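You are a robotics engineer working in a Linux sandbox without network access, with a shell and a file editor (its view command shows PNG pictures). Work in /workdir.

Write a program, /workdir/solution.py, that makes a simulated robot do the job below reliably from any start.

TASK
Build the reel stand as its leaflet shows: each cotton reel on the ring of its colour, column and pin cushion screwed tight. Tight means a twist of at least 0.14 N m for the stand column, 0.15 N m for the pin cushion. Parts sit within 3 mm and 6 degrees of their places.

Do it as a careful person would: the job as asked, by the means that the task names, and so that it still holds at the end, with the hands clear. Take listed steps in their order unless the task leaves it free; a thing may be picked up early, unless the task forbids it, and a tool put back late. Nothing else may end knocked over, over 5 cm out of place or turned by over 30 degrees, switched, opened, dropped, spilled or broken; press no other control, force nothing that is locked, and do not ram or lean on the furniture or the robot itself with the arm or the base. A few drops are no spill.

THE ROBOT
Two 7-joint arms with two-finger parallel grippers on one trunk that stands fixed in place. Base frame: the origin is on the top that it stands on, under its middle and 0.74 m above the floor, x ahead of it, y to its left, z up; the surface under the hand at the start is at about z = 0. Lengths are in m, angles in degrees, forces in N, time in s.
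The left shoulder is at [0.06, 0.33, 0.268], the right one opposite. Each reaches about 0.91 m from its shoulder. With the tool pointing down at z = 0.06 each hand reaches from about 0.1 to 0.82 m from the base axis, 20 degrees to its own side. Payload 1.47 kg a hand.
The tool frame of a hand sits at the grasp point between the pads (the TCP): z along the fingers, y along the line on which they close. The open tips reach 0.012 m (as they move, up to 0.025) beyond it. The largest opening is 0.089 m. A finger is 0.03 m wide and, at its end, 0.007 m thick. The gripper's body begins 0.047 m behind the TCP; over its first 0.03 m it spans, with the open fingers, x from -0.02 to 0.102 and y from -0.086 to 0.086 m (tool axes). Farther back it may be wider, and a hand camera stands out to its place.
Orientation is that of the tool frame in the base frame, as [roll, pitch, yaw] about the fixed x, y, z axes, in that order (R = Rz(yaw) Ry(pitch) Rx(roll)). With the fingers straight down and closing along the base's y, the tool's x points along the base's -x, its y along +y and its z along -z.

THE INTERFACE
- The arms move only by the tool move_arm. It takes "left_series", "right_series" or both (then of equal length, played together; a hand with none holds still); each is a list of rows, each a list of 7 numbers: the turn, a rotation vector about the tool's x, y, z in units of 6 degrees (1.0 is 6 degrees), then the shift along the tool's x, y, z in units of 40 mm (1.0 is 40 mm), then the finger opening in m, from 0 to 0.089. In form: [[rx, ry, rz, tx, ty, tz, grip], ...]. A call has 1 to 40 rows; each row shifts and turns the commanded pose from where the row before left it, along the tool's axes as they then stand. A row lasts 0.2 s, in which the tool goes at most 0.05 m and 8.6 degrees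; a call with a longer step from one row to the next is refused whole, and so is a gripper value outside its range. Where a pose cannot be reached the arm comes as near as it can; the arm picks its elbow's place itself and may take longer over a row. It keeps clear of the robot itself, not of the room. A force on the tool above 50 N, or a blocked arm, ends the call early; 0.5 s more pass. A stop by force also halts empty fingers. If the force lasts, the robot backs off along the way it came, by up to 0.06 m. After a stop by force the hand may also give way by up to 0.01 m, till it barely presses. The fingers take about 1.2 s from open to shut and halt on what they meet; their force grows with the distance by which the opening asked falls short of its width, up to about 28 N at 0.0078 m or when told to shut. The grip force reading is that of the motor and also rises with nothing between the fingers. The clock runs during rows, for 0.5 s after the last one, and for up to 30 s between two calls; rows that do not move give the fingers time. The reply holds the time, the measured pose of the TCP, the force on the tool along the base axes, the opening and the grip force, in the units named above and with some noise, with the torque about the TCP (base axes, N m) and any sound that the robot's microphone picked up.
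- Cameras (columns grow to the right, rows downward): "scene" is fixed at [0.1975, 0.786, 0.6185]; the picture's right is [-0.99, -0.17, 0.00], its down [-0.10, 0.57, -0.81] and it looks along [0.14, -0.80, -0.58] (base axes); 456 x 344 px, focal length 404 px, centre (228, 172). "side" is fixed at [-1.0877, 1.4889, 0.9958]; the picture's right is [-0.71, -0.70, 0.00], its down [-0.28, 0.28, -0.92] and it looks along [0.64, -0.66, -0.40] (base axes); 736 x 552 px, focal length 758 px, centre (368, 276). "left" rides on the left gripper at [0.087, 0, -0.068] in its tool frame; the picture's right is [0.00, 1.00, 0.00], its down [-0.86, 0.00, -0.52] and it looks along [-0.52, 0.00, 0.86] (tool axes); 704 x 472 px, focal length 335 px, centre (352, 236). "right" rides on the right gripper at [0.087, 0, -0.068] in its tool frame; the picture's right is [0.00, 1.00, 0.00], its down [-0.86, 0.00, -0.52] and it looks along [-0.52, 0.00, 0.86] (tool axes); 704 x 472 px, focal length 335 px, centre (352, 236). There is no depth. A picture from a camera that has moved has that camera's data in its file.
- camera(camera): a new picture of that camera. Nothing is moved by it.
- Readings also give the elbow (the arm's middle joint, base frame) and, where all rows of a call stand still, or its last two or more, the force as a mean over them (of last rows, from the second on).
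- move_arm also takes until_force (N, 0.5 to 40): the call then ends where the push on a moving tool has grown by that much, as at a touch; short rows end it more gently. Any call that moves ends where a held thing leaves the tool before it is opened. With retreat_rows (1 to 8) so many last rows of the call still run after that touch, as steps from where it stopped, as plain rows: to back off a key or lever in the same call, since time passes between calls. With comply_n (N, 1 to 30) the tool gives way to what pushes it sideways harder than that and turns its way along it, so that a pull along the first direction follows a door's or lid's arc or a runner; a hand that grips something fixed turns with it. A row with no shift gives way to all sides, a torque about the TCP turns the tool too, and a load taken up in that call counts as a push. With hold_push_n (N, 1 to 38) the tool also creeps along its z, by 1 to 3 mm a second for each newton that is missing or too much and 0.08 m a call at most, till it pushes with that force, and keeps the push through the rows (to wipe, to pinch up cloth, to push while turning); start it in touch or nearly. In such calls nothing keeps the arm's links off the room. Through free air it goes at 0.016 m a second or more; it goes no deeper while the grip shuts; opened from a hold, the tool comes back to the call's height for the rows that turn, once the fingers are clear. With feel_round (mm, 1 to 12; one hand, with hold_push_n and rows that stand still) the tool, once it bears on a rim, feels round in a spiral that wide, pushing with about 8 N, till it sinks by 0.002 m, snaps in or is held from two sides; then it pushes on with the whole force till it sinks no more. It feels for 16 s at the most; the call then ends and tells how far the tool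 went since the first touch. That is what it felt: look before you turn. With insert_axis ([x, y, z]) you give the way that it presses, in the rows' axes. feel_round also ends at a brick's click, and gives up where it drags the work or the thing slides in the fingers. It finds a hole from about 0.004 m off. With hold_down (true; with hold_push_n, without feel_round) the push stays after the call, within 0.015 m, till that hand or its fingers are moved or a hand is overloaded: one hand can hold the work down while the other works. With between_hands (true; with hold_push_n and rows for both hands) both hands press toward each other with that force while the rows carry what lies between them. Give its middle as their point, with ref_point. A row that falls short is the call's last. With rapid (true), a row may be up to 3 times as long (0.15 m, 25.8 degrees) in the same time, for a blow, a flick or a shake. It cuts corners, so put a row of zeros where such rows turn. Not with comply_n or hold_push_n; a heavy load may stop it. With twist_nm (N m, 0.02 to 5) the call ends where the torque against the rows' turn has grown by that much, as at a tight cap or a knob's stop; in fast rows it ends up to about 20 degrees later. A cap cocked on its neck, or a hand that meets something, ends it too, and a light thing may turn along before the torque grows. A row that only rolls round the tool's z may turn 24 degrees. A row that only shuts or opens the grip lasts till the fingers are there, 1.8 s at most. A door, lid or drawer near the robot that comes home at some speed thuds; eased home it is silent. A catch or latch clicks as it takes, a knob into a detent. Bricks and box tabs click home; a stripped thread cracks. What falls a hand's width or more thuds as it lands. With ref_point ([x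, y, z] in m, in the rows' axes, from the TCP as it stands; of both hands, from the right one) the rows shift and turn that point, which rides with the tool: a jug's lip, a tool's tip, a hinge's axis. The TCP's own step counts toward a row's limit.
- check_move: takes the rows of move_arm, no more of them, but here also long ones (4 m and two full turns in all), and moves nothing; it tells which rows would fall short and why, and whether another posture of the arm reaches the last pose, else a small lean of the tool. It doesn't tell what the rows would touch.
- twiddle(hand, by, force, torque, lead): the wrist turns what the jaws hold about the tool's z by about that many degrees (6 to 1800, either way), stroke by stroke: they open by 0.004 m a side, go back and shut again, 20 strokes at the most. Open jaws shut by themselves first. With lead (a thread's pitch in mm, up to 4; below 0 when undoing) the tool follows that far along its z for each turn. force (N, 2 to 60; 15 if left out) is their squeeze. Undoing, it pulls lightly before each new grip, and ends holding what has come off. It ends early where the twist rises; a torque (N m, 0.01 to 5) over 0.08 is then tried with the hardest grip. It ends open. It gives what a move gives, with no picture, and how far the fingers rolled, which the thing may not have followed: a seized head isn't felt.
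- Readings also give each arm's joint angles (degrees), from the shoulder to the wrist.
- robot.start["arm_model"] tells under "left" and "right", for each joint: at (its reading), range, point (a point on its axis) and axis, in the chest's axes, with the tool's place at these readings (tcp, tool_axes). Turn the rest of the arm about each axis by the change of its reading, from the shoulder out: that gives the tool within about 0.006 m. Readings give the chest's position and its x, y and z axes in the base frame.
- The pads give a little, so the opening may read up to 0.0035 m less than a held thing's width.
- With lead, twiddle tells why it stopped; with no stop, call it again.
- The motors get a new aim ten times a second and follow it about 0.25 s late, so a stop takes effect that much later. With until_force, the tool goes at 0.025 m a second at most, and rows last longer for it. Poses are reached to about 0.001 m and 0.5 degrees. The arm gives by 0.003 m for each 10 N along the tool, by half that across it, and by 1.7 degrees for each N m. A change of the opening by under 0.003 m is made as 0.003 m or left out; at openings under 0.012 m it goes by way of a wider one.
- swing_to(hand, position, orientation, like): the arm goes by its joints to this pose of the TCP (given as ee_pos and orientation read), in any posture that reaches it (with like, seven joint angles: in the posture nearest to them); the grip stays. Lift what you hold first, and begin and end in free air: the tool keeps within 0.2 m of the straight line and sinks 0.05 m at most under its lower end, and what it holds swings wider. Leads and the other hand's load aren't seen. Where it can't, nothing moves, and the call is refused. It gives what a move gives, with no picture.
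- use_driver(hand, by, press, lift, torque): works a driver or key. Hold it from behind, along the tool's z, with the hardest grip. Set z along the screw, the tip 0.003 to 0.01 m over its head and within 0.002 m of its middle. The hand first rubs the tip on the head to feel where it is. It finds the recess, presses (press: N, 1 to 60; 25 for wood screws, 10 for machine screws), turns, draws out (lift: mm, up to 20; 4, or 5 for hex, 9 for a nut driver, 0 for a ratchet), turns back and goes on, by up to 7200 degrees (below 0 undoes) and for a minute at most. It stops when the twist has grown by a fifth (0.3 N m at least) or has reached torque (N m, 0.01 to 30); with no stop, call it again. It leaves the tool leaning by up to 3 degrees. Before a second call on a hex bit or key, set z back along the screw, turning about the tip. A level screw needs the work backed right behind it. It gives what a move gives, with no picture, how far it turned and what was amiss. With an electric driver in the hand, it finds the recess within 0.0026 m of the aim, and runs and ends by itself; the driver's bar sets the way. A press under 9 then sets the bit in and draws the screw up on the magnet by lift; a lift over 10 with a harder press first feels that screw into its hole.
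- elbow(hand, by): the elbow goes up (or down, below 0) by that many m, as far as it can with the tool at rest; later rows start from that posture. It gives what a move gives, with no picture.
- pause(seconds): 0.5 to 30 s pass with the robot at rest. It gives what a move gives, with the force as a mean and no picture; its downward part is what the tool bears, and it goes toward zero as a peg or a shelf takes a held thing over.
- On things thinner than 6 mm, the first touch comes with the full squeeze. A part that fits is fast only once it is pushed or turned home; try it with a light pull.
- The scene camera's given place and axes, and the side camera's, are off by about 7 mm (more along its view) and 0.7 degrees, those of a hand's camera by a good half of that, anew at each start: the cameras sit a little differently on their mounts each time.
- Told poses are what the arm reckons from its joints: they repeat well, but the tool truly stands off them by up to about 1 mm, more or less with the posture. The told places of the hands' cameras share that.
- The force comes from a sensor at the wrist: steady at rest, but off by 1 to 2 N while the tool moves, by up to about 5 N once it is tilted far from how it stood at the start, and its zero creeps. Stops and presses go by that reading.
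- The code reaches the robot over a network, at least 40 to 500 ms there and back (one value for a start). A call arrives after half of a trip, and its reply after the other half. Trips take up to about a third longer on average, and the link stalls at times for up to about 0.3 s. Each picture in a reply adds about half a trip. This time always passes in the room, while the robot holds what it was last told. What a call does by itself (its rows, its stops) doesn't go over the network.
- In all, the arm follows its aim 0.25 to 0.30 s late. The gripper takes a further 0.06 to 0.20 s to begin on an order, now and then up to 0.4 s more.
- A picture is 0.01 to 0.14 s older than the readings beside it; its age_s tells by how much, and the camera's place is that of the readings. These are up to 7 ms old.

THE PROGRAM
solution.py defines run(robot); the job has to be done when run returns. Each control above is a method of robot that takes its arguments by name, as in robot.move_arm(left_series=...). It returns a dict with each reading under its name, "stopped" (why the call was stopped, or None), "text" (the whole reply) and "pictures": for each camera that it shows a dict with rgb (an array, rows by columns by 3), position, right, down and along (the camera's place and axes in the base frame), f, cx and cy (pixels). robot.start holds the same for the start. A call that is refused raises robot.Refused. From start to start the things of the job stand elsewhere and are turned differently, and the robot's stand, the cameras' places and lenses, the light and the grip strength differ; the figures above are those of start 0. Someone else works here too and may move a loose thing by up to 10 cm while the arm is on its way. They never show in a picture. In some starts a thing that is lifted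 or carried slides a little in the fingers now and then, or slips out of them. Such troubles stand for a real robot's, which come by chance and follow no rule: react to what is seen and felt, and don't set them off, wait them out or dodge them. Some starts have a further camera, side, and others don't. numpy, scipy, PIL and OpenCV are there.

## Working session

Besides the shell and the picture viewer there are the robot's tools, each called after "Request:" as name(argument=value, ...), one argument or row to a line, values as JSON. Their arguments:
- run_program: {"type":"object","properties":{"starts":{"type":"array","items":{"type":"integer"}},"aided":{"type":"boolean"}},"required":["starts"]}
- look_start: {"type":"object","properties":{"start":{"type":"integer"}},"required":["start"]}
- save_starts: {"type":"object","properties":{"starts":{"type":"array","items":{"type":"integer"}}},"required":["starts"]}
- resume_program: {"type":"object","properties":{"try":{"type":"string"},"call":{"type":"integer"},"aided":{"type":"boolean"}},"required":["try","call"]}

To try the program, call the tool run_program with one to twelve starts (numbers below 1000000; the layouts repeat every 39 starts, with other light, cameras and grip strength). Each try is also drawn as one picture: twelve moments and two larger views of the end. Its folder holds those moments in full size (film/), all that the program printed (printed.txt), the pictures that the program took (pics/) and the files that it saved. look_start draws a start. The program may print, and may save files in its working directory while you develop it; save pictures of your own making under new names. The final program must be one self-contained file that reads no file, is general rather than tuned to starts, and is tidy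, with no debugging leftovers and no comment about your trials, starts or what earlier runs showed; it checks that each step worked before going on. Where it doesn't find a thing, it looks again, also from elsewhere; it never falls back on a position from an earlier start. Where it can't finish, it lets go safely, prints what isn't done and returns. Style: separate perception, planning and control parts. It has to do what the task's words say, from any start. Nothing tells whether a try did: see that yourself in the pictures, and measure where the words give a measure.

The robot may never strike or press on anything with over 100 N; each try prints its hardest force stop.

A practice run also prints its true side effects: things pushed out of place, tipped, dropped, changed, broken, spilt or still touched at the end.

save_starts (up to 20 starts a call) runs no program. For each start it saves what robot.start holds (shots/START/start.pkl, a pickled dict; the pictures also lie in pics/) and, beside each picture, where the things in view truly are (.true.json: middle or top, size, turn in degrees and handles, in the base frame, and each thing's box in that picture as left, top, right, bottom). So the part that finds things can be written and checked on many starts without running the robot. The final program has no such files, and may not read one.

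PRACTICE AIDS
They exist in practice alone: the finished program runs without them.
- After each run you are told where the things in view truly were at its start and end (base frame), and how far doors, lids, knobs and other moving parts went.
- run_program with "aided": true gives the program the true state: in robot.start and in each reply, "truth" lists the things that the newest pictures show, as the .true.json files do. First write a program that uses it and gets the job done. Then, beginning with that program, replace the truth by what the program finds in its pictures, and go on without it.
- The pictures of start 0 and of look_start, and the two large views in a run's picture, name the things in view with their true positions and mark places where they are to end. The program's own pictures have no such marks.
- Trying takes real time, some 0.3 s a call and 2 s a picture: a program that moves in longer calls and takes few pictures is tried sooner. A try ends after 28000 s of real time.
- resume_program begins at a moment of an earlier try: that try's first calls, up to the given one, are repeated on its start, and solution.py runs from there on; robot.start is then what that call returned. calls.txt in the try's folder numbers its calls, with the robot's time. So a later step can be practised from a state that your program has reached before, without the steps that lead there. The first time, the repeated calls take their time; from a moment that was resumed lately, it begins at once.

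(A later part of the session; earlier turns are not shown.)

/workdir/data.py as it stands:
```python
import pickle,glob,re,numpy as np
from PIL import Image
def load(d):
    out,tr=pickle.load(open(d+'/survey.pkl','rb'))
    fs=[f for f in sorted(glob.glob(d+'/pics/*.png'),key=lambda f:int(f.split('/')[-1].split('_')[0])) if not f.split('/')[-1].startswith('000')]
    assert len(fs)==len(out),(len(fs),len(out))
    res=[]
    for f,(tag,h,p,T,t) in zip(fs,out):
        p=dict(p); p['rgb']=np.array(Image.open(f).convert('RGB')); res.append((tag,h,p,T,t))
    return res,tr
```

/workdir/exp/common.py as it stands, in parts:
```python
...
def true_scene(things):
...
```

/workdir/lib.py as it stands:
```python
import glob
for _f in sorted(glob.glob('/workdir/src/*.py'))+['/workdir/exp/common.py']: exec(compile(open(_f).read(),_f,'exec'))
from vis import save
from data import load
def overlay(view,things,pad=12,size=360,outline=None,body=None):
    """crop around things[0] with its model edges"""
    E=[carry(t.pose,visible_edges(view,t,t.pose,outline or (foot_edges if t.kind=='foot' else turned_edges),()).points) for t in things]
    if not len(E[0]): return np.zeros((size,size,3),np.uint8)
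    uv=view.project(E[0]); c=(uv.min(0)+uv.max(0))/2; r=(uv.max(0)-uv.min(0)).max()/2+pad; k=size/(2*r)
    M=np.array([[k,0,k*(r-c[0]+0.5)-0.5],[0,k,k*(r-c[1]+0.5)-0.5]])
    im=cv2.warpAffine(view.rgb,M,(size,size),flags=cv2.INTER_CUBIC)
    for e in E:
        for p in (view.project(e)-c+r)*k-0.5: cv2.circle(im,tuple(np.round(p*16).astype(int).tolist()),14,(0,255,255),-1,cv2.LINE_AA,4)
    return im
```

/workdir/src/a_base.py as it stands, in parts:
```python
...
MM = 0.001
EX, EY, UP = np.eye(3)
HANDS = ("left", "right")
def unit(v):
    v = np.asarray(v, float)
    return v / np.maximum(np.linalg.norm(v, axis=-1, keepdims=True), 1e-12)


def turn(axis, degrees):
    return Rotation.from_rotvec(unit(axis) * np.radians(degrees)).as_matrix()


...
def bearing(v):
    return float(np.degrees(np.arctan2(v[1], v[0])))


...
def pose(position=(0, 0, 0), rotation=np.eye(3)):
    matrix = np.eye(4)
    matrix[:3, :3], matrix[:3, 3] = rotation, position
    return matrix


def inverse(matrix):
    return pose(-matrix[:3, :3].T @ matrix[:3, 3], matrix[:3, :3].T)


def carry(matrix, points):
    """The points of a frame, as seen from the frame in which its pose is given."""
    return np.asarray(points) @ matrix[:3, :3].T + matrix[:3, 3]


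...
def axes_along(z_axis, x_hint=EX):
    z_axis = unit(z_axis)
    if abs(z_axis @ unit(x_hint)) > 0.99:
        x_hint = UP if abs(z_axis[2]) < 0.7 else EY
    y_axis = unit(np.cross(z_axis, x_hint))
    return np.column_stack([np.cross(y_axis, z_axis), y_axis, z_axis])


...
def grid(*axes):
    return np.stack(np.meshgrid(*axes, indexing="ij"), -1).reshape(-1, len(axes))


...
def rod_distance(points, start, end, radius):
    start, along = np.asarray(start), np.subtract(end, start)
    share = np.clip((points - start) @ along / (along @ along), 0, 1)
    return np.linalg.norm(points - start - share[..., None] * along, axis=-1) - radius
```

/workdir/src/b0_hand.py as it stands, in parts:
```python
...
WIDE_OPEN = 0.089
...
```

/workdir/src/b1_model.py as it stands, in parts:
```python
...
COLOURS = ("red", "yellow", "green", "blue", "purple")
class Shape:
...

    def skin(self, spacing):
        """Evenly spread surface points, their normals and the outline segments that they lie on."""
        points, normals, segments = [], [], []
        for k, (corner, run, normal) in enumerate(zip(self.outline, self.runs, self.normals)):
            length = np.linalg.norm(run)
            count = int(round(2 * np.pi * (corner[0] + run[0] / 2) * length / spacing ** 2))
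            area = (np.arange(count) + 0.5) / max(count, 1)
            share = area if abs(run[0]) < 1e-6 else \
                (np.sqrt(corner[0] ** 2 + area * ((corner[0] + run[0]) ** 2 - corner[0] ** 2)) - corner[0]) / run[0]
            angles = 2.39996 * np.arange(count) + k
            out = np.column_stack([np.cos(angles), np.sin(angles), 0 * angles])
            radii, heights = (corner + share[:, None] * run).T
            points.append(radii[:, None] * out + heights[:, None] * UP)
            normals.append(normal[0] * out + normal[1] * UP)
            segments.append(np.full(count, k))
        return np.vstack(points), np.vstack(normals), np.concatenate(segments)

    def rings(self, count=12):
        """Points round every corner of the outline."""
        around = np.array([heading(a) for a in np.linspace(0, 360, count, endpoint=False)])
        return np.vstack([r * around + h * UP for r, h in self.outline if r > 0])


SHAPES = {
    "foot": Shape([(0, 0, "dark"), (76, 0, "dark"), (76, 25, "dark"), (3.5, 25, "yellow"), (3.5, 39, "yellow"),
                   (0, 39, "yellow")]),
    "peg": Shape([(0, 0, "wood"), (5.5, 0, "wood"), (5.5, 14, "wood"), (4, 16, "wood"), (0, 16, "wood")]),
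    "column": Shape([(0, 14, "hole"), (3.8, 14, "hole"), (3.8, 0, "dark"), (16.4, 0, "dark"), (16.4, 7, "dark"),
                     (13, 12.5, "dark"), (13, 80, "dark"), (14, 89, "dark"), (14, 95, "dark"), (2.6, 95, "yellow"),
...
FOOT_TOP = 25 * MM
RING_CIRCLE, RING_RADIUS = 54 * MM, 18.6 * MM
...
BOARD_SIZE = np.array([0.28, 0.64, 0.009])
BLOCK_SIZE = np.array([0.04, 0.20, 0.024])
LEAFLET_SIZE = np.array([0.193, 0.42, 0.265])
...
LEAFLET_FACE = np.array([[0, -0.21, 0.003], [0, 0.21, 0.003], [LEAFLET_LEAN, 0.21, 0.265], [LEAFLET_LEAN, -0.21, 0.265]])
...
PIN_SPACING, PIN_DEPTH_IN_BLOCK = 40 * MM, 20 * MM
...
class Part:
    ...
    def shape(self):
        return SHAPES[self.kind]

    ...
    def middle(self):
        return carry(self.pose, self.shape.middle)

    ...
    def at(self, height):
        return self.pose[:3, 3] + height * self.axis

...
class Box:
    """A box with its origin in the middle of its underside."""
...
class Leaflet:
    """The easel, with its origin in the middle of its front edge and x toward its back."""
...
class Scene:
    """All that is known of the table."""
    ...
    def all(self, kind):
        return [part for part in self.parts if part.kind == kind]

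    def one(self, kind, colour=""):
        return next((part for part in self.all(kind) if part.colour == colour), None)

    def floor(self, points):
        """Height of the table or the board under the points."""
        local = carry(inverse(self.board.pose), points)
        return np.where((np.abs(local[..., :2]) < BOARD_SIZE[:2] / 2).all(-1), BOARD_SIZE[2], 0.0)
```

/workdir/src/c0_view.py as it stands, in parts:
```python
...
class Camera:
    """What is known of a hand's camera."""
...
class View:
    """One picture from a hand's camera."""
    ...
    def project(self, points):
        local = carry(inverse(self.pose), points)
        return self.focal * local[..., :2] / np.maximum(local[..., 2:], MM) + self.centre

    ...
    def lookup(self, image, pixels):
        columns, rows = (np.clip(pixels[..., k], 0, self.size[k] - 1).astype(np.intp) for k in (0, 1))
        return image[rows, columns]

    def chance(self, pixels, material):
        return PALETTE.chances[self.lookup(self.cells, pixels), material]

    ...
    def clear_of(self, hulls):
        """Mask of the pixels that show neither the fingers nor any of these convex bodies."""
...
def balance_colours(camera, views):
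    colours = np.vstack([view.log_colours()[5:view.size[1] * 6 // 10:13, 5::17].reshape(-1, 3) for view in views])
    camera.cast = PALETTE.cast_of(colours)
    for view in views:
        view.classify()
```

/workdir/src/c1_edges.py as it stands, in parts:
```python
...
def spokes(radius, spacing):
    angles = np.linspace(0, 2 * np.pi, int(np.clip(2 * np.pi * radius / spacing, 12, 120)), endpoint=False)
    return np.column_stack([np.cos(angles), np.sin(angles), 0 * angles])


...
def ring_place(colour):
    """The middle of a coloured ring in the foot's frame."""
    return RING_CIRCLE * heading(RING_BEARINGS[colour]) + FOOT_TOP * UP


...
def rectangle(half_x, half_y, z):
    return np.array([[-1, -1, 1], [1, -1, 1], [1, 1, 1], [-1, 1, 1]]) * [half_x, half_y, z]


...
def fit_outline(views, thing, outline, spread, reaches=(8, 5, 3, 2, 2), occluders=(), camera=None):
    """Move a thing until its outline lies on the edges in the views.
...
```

View /workdir/v.png

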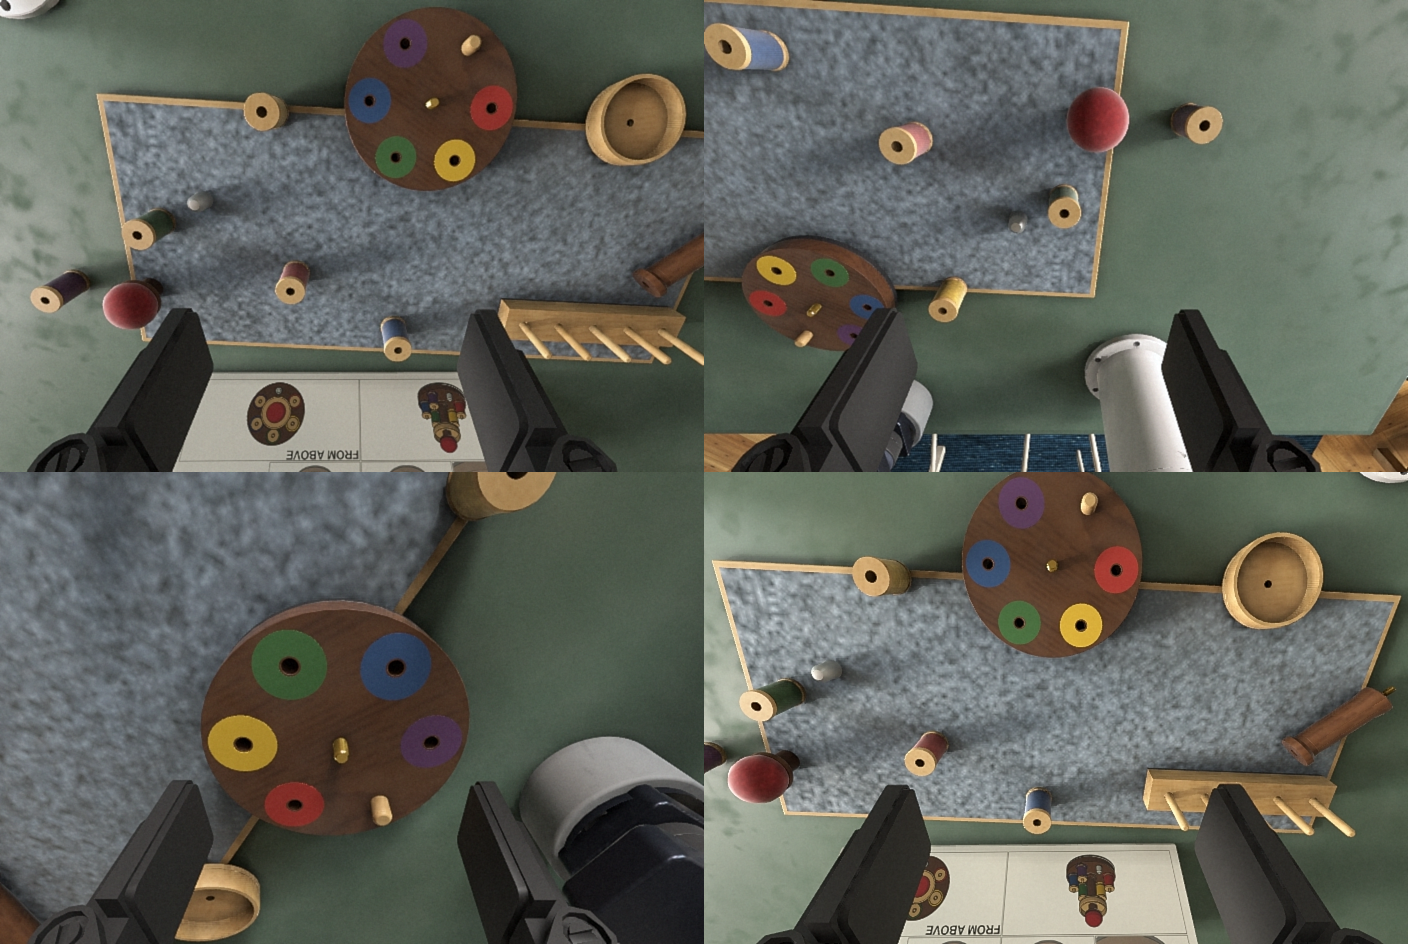

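```bash
cd /workdir && python3 - <<'EOF'
import re
s=open('src/b1_model.py').read()
a=s.index('    def skin(self, spacing):'); b=s.index('    def rings(self')
s=s[:a]+s[b:]
s=s.replace('''    def floor(self, points):
        """Height of the table or the board under the points."""
        local = carry(inverse(self.board.pose), points)
        return np.where((np.abs(local[..., :2]) < BOARD_SIZE[:2] / 2).all(-1), BOARD_SIZE[2], 0.0)
''','''    def floor(self, points):
        """Height of the table or the board under the points."""
        local = carry(inverse(self.board.pose), points)
        return np.where((np.abs(local[..., :2]) < BOARD_SIZE[:2] / 2).all(-1), BOARD_SIZE[2], 0.0)

    def hulls(self, but=()):
        things = [self.block, self.leaflet] + self.parts
        return [hull for thing in things if thing and thing not in but for hull in thing.hulls()]
''')
open('src/b1_model.py','w').write(s)
EOF
cat > src/c2_find.py <<'EOF'
# =============================================================================
# Perception: finding things by the materials that several pictures show
# =============================================================================

TABLE_AREA = np.array([[-0.02, -0.64], [0.66, 0.58]])
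REST_TILTS = {"column": (90, 0, 180), "pin": (90, 0), "reel": (0, 90, 60), "thimble": (0, 90, 130, 180),
              "dish": (0, 180, 90), "cushion": (0, 70, 165)}
# The material by which a part is first spotted, the height at which, and the size of its patch.
TELLTALES = {"column": ("dark", 0.020, 0.014), "pin": ("wood", 0.009, 0.006), "reel": ("thread", 0.025, 0.010),
             "thimble": ("grey", 0.016, 0.006), "dish": ("wood", 0.015, 0.024), "cushion": ("red", 0.034, 0.016)}


class Looks:
    """For each angle between a shape's axis and the eye: points that show the shape, and points just beside it."""

    STEP, INSIDE, BESIDE = 6, 72, 28

    def __init__(self, shape):
        spread = (np.arange(1400)[:, None] * [0.7548777, 0.5698403]) % 1 * 2 - 1
        points, segments = [], []
        for polar in np.radians(np.arange(0, 181, self.STEP)):
            toward = np.array([np.sin(polar), 0, np.cos(polar)])
            half = np.array([shape.radius, shape.radius * abs(toward[2]) + shape.height / 2 * toward[0]]) + 6 * MM
            flat = (spread * half) @ [EY, np.cross(toward, EY)]
            probe, nearest, least = flat + shape.bound * toward, flat.copy(), np.full(len(flat), np.inf)
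            for _ in range(24):
                distance = shape.distance(probe + shape.middle)
                nearer = (distance < least) & (least > 0.3 * MM)
                nearest[nearer], least[nearer] = probe[nearer], distance[nearer]
                probe = probe - np.maximum(distance, 0.3 * MM)[:, None] * toward
            chosen = nearest[np.concatenate([
                np.resize(np.flatnonzero(least <= 0.3 * MM), self.INSIDE),
                np.resize(np.flatnonzero((least > 2 * MM) & (least < 6 * MM)), self.BESIDE)])]
            section = np.column_stack([np.hypot(chosen[:, 0], chosen[:, 1]), chosen[:, 2] + shape.middle[2]])
            points.append(chosen)
            segments.append(np.argmin([rod_distance(section, corner, corner + run, 0)
                                       for corner, run in zip(shape.outline, shape.runs)], 0))
        self.points, self.segments = np.array(points), np.array(segments)
        self.weights = np.repeat([1 / self.INSIDE, -0.6 / self.BESIDE], [self.INSIDE, self.BESIDE])


LOOKS = {kind: Looks(SHAPES[kind]) for kind in REST_TILTS}


class Evidence:
    """Views, less the pixels that show the robot or things that are known already."""

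    def __init__(self, views, hulls=()):
        self.views = list(views)
        self.masks = [view.clear_of(hulls) for view in self.views]

    def read(self, index, points, materials):
        """At the points: whether a view shows them, and the chance of the materials there."""
        view = self.views[index]
        pixels = view.project(points)
        shown = view.lookup(self.masks[index], pixels)
        return shown, shown * view.chance(pixels, materials)

    def showing(self, point, radius):
        """Indices of the views that may show something within the radius of the point."""
        around = point + radius * np.vstack([np.zeros(3), np.eye(3), -np.eye(3)])
        return [index for index in range(len(self.views)) if self.read(index, around, 0)[0].any()]

    def share(self, points, material):
        """How much of the material the views show at the points, on average."""
        shown, chances = np.sum([self.read(index, points, MATERIALS.index(material))
                                 for index in range(len(self.views))], 0)
        return chances / (shown + 0.5)

    def peaks(self, material, height, size, area, count):
        """Places in the area where the views agree on a patch of the material."""
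        cell = 4 * MM
        xs, ys = (np.arange(low, high, cell) for low, high in area.T)
        points = grid(xs, ys, [height])
        patches = ndimage.gaussian_filter(self.share(points, material).reshape(len(xs), len(ys)), 0.7 * size / cell)
        tops = (patches == ndimage.maximum_filter(patches, 7)) * patches
        order = np.argsort(-tops.ravel())[:count]
        return points[order[tops.ravel()[order] > 0.04]]

    def match(self, indices, sampler, weights):
        """How well candidates fit; sampler gives their points and materials for an eye."""
        total, seen = 0.0, 0.0
        for index in indices:
            shown, chances = self.read(index, *sampler(self.views[index].eye))
            total, seen = total + chances @ weights, seen + shown @ np.maximum(weights, 0)
        return total / (seen + 0.25)


def climb(score, starts, spread, rounds=6, tries=40):
    """Improve each start by ever smaller random steps; the best figures of all, and their score."""
    random = np.random.default_rng(0)
    starts = np.array(starts, float)
    for k in range(rounds):
        steps = random.normal(size=(len(starts), tries, starts.shape[1])) * spread * 0.6 ** k
        steps[:, 0] = 0
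        candidates = starts[:, None] + steps
        scores = score(candidates.reshape(-1, starts.shape[1])).reshape(len(starts), tries)
        starts, best = candidates[np.arange(len(starts)), scores.argmax(1)], scores.max(1)
        keep = np.argsort(-best)[:max(2, len(starts) // 2)]
        starts, best = starts[keep], best[keep]
    return starts[0], float(best[0])


def resting(shape, scene, figures):
    """Middles and axes of a shape that lies on the floor; figures are x, y, azimuth and tilt."""
    azimuth, tilt = np.radians(figures[:, 2:].T)
    axes = np.column_stack([np.sin(tilt) * np.cos(azimuth), np.sin(tilt) * np.sin(azimuth), np.cos(tilt)])
    across = np.column_stack([-np.sin(azimuth), np.cos(azimuth), 0 * tilt])
    rims = (shape.rings(8) - shape.middle) @ np.stack([np.cross(across, axes), across, axes], 1)
    rims[..., :2] += figures[:, None, :2]
    return np.column_stack([figures[:, :2], (scene.floor(rims) - rims[..., 2]).max(1)]), axes


def match_part(evidence, part, middles, axes):
    looks = LOOKS[part.kind]
    materials = np.array([MATERIALS.index(name) for name in part.materials])[looks.segments]

    def sampler(eye):
        toward = unit(eye - middles)
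        cosine = (toward * axes).sum(1)
        side = unit(toward - cosine[:, None] * axes + 1e-9)
        polar = np.round(np.degrees(np.arccos(np.clip(cosine, -1, 1))) / looks.STEP).astype(int)
        frames = np.stack([side, np.cross(axes, side), axes], 1)
        return middles[:, None] + looks.points[polar] @ frames, materials[polar]

    indices = evidence.showing(middles.mean(0), part.shape.bound + np.ptp(middles, axis=0).max() / 2)
    return evidence.match(indices, sampler, looks.weights) + np.zeros(len(middles))


def find_part(evidence, scene, part, area=TABLE_AREA):
    """The pose in which a loose part best explains the views, and how well, from 0 to 1."""
    material, height, size = TELLTALES[part.kind]
    results = [(part.pose, 0.0)]
    for spot in evidence.peaks(part.colour or material, height, size, area, 3):
        starts = [(*spot[:2], azimuth, tilt) for tilt in REST_TILTS[part.kind]
                  for azimuth in (range(0, 360, 90) if tilt % 180 else [0])]
        best, score = climb(lambda figures: match_part(evidence, part, *resting(part.shape, scene, figures)),
                            starts, [0.7 * size + 2 * MM, 0.7 * size + 2 * MM, 35, 7])
        (middle,), (axis,) = resting(part.shape, scene, best[None])
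        results.append((pose(middle - part.shape.middle[2] * axis, axes_along(axis)), score))
        if score > 0.6:
            break
    return max(results, key=lambda result: result[1])


def find_pattern(evidence, pattern, starts, spread):
    """The level pose in which a pattern best explains the views; starts are x, y, z and turn."""
    points, materials, weights = (np.concatenate(column) for column in zip(*(
        (spots, np.full(len(spots), MATERIALS.index(name)), np.full(len(spots), weight / len(spots)))
        for spots, name, weight in pattern)))

    def score(figures):
        turns = Rotation.from_euler("z", figures[:, 3:], degrees=True).as_matrix()
        world = figures[:, None, :3] + points @ turns.transpose(0, 2, 1)
        return evidence.match(range(len(evidence.views)), lambda _eye: (world, materials), weights)

    starts = np.array(starts, float)
    if not len(starts):
        return pose(), 0.0
    best, quality = climb(score, starts[np.argsort(-score(starts))[:6]], spread, rounds=7)
    return pose(best[:3], turn(UP, best[3])), quality


def border(corners, spacing):
    return np.vstack([np.linspace(start, end, int(np.linalg.norm(end - start) / spacing) + 1, endpoint=False)
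                      for start, end in zip(corners, np.roll(corners, -1, 0))])


def find_board(evidence):
    half = BOARD_SIZE[:2] / 2
    pattern = [(border(rectangle(*(half - inset), BOARD_SIZE[2]), 0.04), name, weight) for inset, name, weight in
               ((0.012, "felt", 0.5), (0.05, "felt", 0.5), (-0.004, "felt", -0.5), (0.003, "wood", 0.0))]
    spots = evidence.peaks("felt", BOARD_SIZE[2], 0.12, TABLE_AREA, 1)
    starts = [(x + dx, y + dy, 0, yaw) for x, y, _ in spots
              for dx, dy, yaw in grid([-0.03, 0, 0.03], np.linspace(-0.15, 0.15, 11), range(-30, 31, 6))]
    place, quality = find_pattern(evidence, pattern, starts, [0.015, 0.02, 0, 3])
    return Box(place, BOARD_SIZE), quality


def pin_places(block):
    """Where the pins stand in their block."""
    return [block.pose @ pose([0, k * PIN_SPACING, BLOCK_SIZE[2] - PIN_DEPTH_IN_BLOCK]) for k in range(-2, 3)]


def find_block(evidence, board):
    half, top = BLOCK_SIZE[:2] / 2, BLOCK_SIZE[2]
    pattern = [(border(rectangle(*(half - 4 * MM), top), 0.012), "wood", 0.6),
               (grid([0], PIN_SPACING * np.arange(-2, 3), top + np.array([0.015, 0.03, 0.045])), "wood", 0.4),
               (border(rectangle(*(half + 6 * MM), top), 0.016), "wood", -0.5)]
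    starts = [(x, y + dy, BOARD_SIZE[2], bearing(board.pose[:3, 0]))
              for x, y, _ in evidence.peaks("wood", BOARD_SIZE[2] + top, 0.03, TABLE_AREA, 4)
              for dy in np.linspace(-0.06, 0.06, 7)]
    place, quality = find_pattern(evidence, pattern, starts, [0.01, 0.015, 0, 3])
    return Box(place, BLOCK_SIZE), quality


def find_leaflet(evidence, board):
    def on_face(across, up):
        return np.array([LEAFLET_FACE[0] * [1, 0, 1] + y * EY + s * unit(LEAFLET_FACE[3] - LEAFLET_FACE[0])
                         for y, s in grid(across, up)])

    half = LEAFLET_SIZE[1] / 2
    along, rising = np.linspace(-half + 0.01, half - 0.01, 21), np.linspace(0.01, 0.12, 8)
    pattern = [(on_face(along, [0.005, 0.014]), "grey", 0.6), (on_face([0.006 - half, half - 0.006], rising), "grey", 0.4),
               (on_face(along, [-0.008]), "grey", -0.5), (on_face([-0.008 - half, half + 0.008], rising), "grey", -0.4)]
    starts = [(*carry(board.pose, [BOARD_SIZE[0] / 2 + x, y, 0]), bearing(board.pose[:3, 0]))
              for x, y in grid(np.arange(0, 0.12, 0.01), np.arange(-0.2, 0.21, 0.02))]
    place, quality = find_pattern(evidence, pattern, starts, [0.008, 0.015, 0, 3])
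    return Leaflet(place), quality


def find_foot(evidence, area=TABLE_AREA):
    ring = spokes(1, 0.8)
    pattern = [(ring_place(colour) + 0.7 * RING_RADIUS * ring, colour, 0.14) for colour in COLOURS]
    pattern.append((0.025 * ring + FOOT_TOP * UP, "dark", 0.3))
    starts = [(*(spot - turn(UP, yaw) @ ring_place(colour))[:2], BOARD_SIZE[2], yaw) for colour in ("yellow", "red", "blue")
              for spot in evidence.peaks(colour, BOARD_SIZE[2] + FOOT_TOP, 0.012, area, 3) for yaw in range(0, 360, 10)]
    place, quality = find_pattern(evidence, pattern, starts, [0.005, 0.005, 0.002, 5])
    return Part("foot", place), quality
EOF
cat > t_find.py <<'EOF'
from lib import *
import time,sys
def stand_hulls():
    H=[]
    for y in (0.33,-0.33):
        H.append(np.vstack([[0.06,y,z]+0.068*spokes(1,0.5) for z in (0,0.32)]))
    H.append(np.vstack([[-0.01,0,z]+0.052*spokes(1,0.5) for z in (0,0.1)]))
    H.append(grid([-0.125,0.065],[-0.032,0.032],[0.08,0.11]))
    return H
for d in sys.argv[1:]:
    D,tr=load(d); cams={h:Camera() for h in HANDS}
    V=[View(p,cams[h],T,WIDE_OPEN) for tag,h,p,T,t in D]
    t0=time.time()
    for h in HANDS: balance_colours(cams[h],[v for v,x in zip(V,D) if x[1]==h and x[0]=='survey'])
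    S=[v for v,x in zip(V,D) if x[0]=='survey']
    ts=true_scene(tr); sc=Scene(); H=stand_hulls()
    ev=Evidence(S,H)
    foot,q=find_foot(ev); print(d,'foot q %.2f'%q,(foot.at(0.0205)-ts.one('foot').middle)*1000)
    for h in HANDS:
        vs=[v for v,x in zip(V,D) if x[1]==h and x[0]!='thimble']
        f=fit_outline(vs,foot,foot_edges,[6,6,6,5,5,6],reaches=(14,10,8,5,3,2,2),camera=cams[h]); foot.pose=f.pose
        print('  cal',h,'%.2f'%f.support,(foot.at(0.0205)-ts.one('foot').middle)*1000)
    sc.parts.append(foot)
    ev=Evidence(S,H+sc.hulls())
    sc.board,q=find_board(ev); f=fit_outline(S,sc.board,board_edges,[6,6,0,0,0,2]); sc.board.pose=f.pose
    print('  board q %.2f sup %.2f'%(q,f.support),(f.pose-ts.board.pose)[:3,3]*1000,round(bearing(f.pose[:,0])-bearing(ts.board.pose[:,0]),1))
    sc.block,q=find_block(ev,sc.board); f=fit_outline(S,sc.block,block_edges,[6,6,0,0,0,2]); sc.block.pose=f.pose
    print('  block q %.2f sup %.2f'%(q,f.support),(f.pose-ts.block.pose)[:3,3]*1000,round(bearing(f.pose[:,0])-bearing(ts.block.pose[:,0]),1))
    sc.leaflet,q=find_leaflet(ev,sc.board); f=fit_outline(S,sc.leaflet,leaflet_edges,[6,8,0,0,0,2]); sc.leaflet.pose=f.pose
    allt=tr+[t for x in D for t in x[4]]; lf=true_scene(tr+[t for t in allt if 'leaflet' in t['name']][:1]).leaflet
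    print('  leaflet q %.2f sup %.2f'%(q,f.support),(f.pose-lf.pose)[:3,3]*1000,round(bearing(f.pose[:,0])-bearing(lf.pose[:,0]),1),'t',round(time.time()-t0,1))
    sc.parts+=[Part('pin',p) for p in pin_places(sc.block)]
    for k,c in [('dish',''),('column',''),('cushion','')]+[('reel',c) for c in COLOURS]+[('thimble','')]:
        ev=Evidence(S,H+sc.hulls()); p=Part(k,pose(),c); p.pose,q=find_part(ev,sc,p)
        t=min(ts.all(k),key=lambda t:np.linalg.norm(t.middle-p.middle))
        s='  %-12s q %.2f'%(p.name,q)+' %s %.0f/%.0f'%(((p.middle-t.middle)*1000).round(1),p.tilt,t.tilt)
        f=fit_outline(S,p,turned_edges,[3,3,3,6,6,0],reaches=(4,3,2,2),occluders=sc.parts); p.pose=f.pose
        print(s,' fit %.2f'%f.support,((p.middle-t.middle)*1000).round(1),'%.0f'%p.tilt,'t',round(time.time()-t0,1))
        sc.parts.append(p)
EOF
python3 t_find.py runs/007_start*
```

```text
runs/007_start39 foot q 0.82 [ 0.4193 -2.1533  5.9108]
  cal left 0.98 [-0.231  -0.6474  3.2487]
  cal right 0.97 [0.1872 0.0677 0.8174]
  board q 0.74 sup 0.54 [ 1.0372 -0.4494 -0.    ] -0.0
  block q 0.77 sup 0.67 [ 1.3045 -0.6499  0.    ] 0.0
  leaflet q 0.78 sup 0.55 [ 11.9414 -53.2138  -0.0001] 0.0 t 1.8
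  dish         q 0.84 [ 0.4 -0.2 -0.2] 1/12  fit 0.60 [ 0.6 -0.9  0.4] 13 t 2.2
  column       q 0.79 [ 11.8 -16.2   3.1] 87/91  fit 0.40 [ 11.9 -14.8   0.9] 87 t 2.6
  cushion      q 0.79 [-0.6 -0.2 -0.2] 2/0  fit 0.60 [ 0.6 -1.1 -2.2] 1 t 3.0
  red reel     q 0.72 [-0.8 -2.9  1.3] 5/0  fit 0.56 [-0.  -1.9  1.2] 1 t 3.4
  yellow reel  q 0.69 [ 0.1 -2.2  0.2] 1/0  fit 0.49 [ 0.  -1.4  1.1] 0 t 3.9
  green reel   q 0.56 [-0.1 -2.5  1.2] 5/0  fit 0.51 [-0.2 -0.7 -1.1] 0 t 4.2
  blue reel    q 0.65 [ 1.2 -1.3  0.4] 1/0  fit 0.54 [ 1.  -1.5  1.5] 0 t 4.5
  purple reel  q 0.57 [-1.1 -1.   0. ] 0/0  fit 0.62 [ 0.1 -1.5 -0.8] 0 t 4.8
  thimble      q 0.37 [ 1.3 -0.7  0.7] 4/0  fit 0.42 [ 0.1 -1.  -1.3] 2 t 5.1
runs/007_start42 foot q 0.93 [-0.0317  2.2858  2.0938]
  cal left 1.00 [0.0705 0.7346 1.5943]
  cal right 1.00 [-0.1641 -0.0228  1.4968]
  board q 0.79 sup 0.82 [-0.1738 -0.2138 -0.    ] 0.1
  block q 0.80 sup 0.80 [-0.5609  0.1645  0.    ] 0.1
  leaflet q 0.82 sup 0.81 [1.7923 0.2587 0.    ] 0.5 t 1.3
  dish         q 0.85 [-0.5  0.9  0.5] 0/13  fit 0.57 [-0.4  0.5 -0.2] 13 t 1.5
  column       q 0.81 [ 0.1 -2.   1.2] 89/91  fit 0.53 [-0.2 -2.4  1.2] 91 t 1.8
  cushion      q 0.79 [-0.1  0.1  1. ] 168/165  fit 0.58 [ 0.5 -0.7  0.8] 165 t 2.1
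  red reel     q 0.72 [-0.4 -1.   0.1] 0/0  fit 0.63 [-0.1 -1.1 -0.1] 0 t 2.4
  yellow reel  q 0.69 [-0.3 -0.3  0.1] 1/0  fit 0.60 [-0.2 -0.3 -0.2] 0 t 2.7
  green reel   q 0.53 [ 0.2 -2.8  2. ] 9/0  fit 0.51 [ 0.4 -1.2  0.6] 1 t 2.9
  blue reel    q 0.58 [ 1.1 -1.9  0.8] 3/0  fit 0.57 [-0.1 -1.2  0.4] 1 t 3.1
  purple reel  q 0.75 [-1.3 -0.2  1.2] 89/90  fit 0.79 [-0.2 -0.7  0.8] 90 t 3.4
  thimble      q 0.62 [3.2 0.3 0.2] 1/0  fit 0.54 [ 0.1 -0.  -0.4] 1 t 3.6
runs/007_start45 foot q 0.92 [1.5372 2.6984 0.4625]
  cal left 1.00 [0.8178 0.117  0.7914]
  cal right 0.97 [-0.2431 -0.2436  1.4547]
  board q 0.85 sup 0.76 [-0.4551 -0.0985  0.    ] -0.2
  block q 0.79 sup 0.78 [ 0.1805  0.1478 -0.    ] -0.1
  leaflet q 0.79 sup 0.81 [ 16.9252 -23.6291   0.    ] 1.3 t 1.3
  dish         q 0.90 [ 0.4 -0.3 -1. ] 179/0  fit 0.61 [ 0.4 -0.6 -1.2] 179 t 1.5
  column       q 0.78 [ 0.8 -1.2  0.5] 94/91  fit 0.62 [-0.1  0.4 -0.8] 90 t 1.7
  cushion      q 0.83 [-0.  -0.1 -0.4] 1/0  fit 0.64 [-0.6 -0.1 -0.3] 1 t 2.0
  red reel     q 0.74 [-0.5  0.1  1.7] 88/90  fit 0.66 [0.8 0.4 0.6] 91 t 2.3
  yellow reel  q 0.68 [0.1 0.1 0. ] 0/0  fit 0.47 [-0.3 -0.7 -0. ] 0 t 2.5
  green reel   q 0.62 [-0.2  0.6  0.7] 3/0  fit 0.68 [-0.4  0.   1.4] 1 t 2.8
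  blue reel    q 0.59 [-0.5 -0.9  0.4] 2/0  fit 0.48 [-0.2 -0.3  0.7] 1 t 3.0
  purple reel  q 0.56 [-10.2   0.4   0.6] 89/63  fit 0.35 [-9.4 -0.  -0.6] 97 t 3.3
  thimble      q 0.52 [ 4.8 -0.3  2.2] 16/130  fit 0.37 [ 5.5 -0.2  3.5] 14 t 3.6
runs/007_start54 foot q 0.94 [ 0.1195 -0.1236  4.5085]
  cal left 0.99 [-0.2533  0.0118  1.4202]
  cal right 0.94 [-0.9848 -0.6821  1.1256]
  board q 0.83 sup 0.80 [-1.2758  0.8577 -0.    ] -0.4
  block q 0.79 sup 0.74 [-0.0468  0.6501  0.    ] -0.4
  leaflet q 0.79 sup 0.82 [ 13.6406 -28.5143   0.    ] 0.8 t 1.3
  dish         q 0.87 [-0.9 -1.2  0.2] 5/9  fit 0.61 [-0.3 -0.3  0. ] 10 t 1.6
  column       q 0.79 [-3.3  2.9 -0.7] 91/91  fit 0.61 [-2.4  1.3 -2. ] 89 t 1.9
  cushion      q 0.81 [ 0.9  0.  -1.1] 66/67  fit 0.60 [0.3 0.5 0.4] 64 t 2.1
  red reel     q 0.73 [-0.6 -0.9  0.1] 0/0  fit 0.65 [-1.4 -0.8 -0. ] 1 t 2.3
  yellow reel  q 0.71 [ 0.6 -1.2  0.3] 1/0  fit 0.47 [-0.6 -0.9  0.1] 1 t 2.6
  green reel   q 0.46 [ 1.  -1.2  0.1] 0/0  fit 0.55 [-0.7 -0.9 -0.1] 1 t 3.0
  blue reel    q 0.60 [-1.   0.3  0.9] 90/90  fit 0.52 [-0.9  0.2  0.7] 90 t 3.2
  purple reel  q 0.66 [-0.4 -1.3  0.6] 3/0  fit 0.62 [-1.2 -0.4  0.1] 1 t 3.5
  thimble      q 0.65 [-0.8  0.4  0.1] 0/0  fit 0.64 [-1.2 -0.   0. ] 0 t 3.7
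runs/007_start57 foot q 0.93 [-0.1745 -1.0568  0.1989]
  cal left 1.00 [0.412  0.2307 2.0061]
  cal right 1.00 [-0.8221  0.8251  1.8506]
  board q 0.80 sup 0.72 [ 1.473   0.0526 -0.    ] 0.2
  block q 0.82 sup 0.65 [ 0.8668 -0.1651  0.    ] 0.2
  leaflet q 0.83 sup 0.61 [1.5423 0.6404 0.    ] -0.2 t 1.5
  dish         q 0.88 [-1.6 -0.1  1.4] 9/12  fit 0.58 [ 0.2 -0.1  1. ] 11 t 1.8
  column       q 0.82 [ 11.4 -14.9   0.2] 90/91  fit 0.35 [ 10.2 -14.1   0.1] 88 t 2.1
  cushion      q 0.85 [-0.8  0.6 -0.4] 0/0  fit 0.62 [-0.4  0.1 -1. ] 1 t 2.6
  red reel     q 0.74 [-0.2 -0.8  0.3] 1/0  fit 0.59 [-0.   0.1  0.3] 0 t 3.1
  yellow reel  q 0.82 [0.6 2.3 1.2] 91/90  fit 0.66 [0.6 0.3 0.7] 91 t 3.5
  green reel   q 0.56 [0.3 0.5 0.2] 1/0  fit 0.56 [ 0.  -0.1  1. ] 0 t 4.2
  blue reel    q 0.67 [-1.4  1.2  1.2] 89/90  fit 0.57 [-0.2  0.5 -0.2] 90 t 4.7
  purple reel  q 0.73 [1.9 0.8 0.7] 3/0  fit 0.55 [0.9 0.7 0.9] 2 t 5.2
  thimble      q 0.55 [ 4.2 -3.4  2.2] 17/131  fit 0.32 [ 5.1 -4.4  4.1] 21 t 5.6
runs/007_start76 foot q 0.94 [-0.4169 -2.9946  2.9563]
  cal left 0.86 [-0.8726 -0.4636  0.8678]
  cal right 1.00 [ 0.3565 -0.0276  1.5255]
  board q 0.78 sup 0.54 [-0.1372  0.076  -0.    ] 0.1
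  block q 0.78 sup 0.46 [-1.9567 -0.0804 -0.    ] -0.0
  leaflet q 0.79 sup 0.56 [-0.3396  0.1575  0.    ] 0.7 t 1.3
  dish         q 0.88 [ 0.1 -0.9 -0.4] 180/0  fit 0.50 [-0.9 -0.3 -0.8] 179 t 1.6
  column       q 0.80 [ 0.2  0.5 -2.3] 86/88  fit 0.50 [ 0.6  0.2 -0.3] 88 t 1.8
  cushion      q 0.70 [ 1.  -0.1 -1. ] 66/73  fit 0.61 [0.9 0.9 1.1] 71 t 2.0
  red reel     q 0.66 [1.1 0.9 0.9] 4/0  fit 0.61 [ 1.  -0.2 -0.1] 0 t 2.3
  yellow reel  q 0.72 [0.2 0.4 0. ] 0/0  fit 0.48 [ 0.1  0.  -0.3] 0 t 2.5
  green reel   q 0.53 [-0.5  0.3  0.6] 2/0  fit 0.51 [ 0.5  0.  -0.1] 0 t 2.9
  blue reel    q 0.58 [-0.4  0.7  0.4] 2/0  fit 0.60 [ 0.1 -0.3 -0.4] 0 t 3.1
  purple reel  q 0.63 [ 1.1 -0.1  0.7] 3/0  fit 0.66 [ 0.3 -0.2 -0.4] 0 t 3.4
  thimble      q 0.72 [-1.4 -0.5  0.5] 101/90  fit 0.69 [-0.8 -0.   0.2] 95 t 3.6
```

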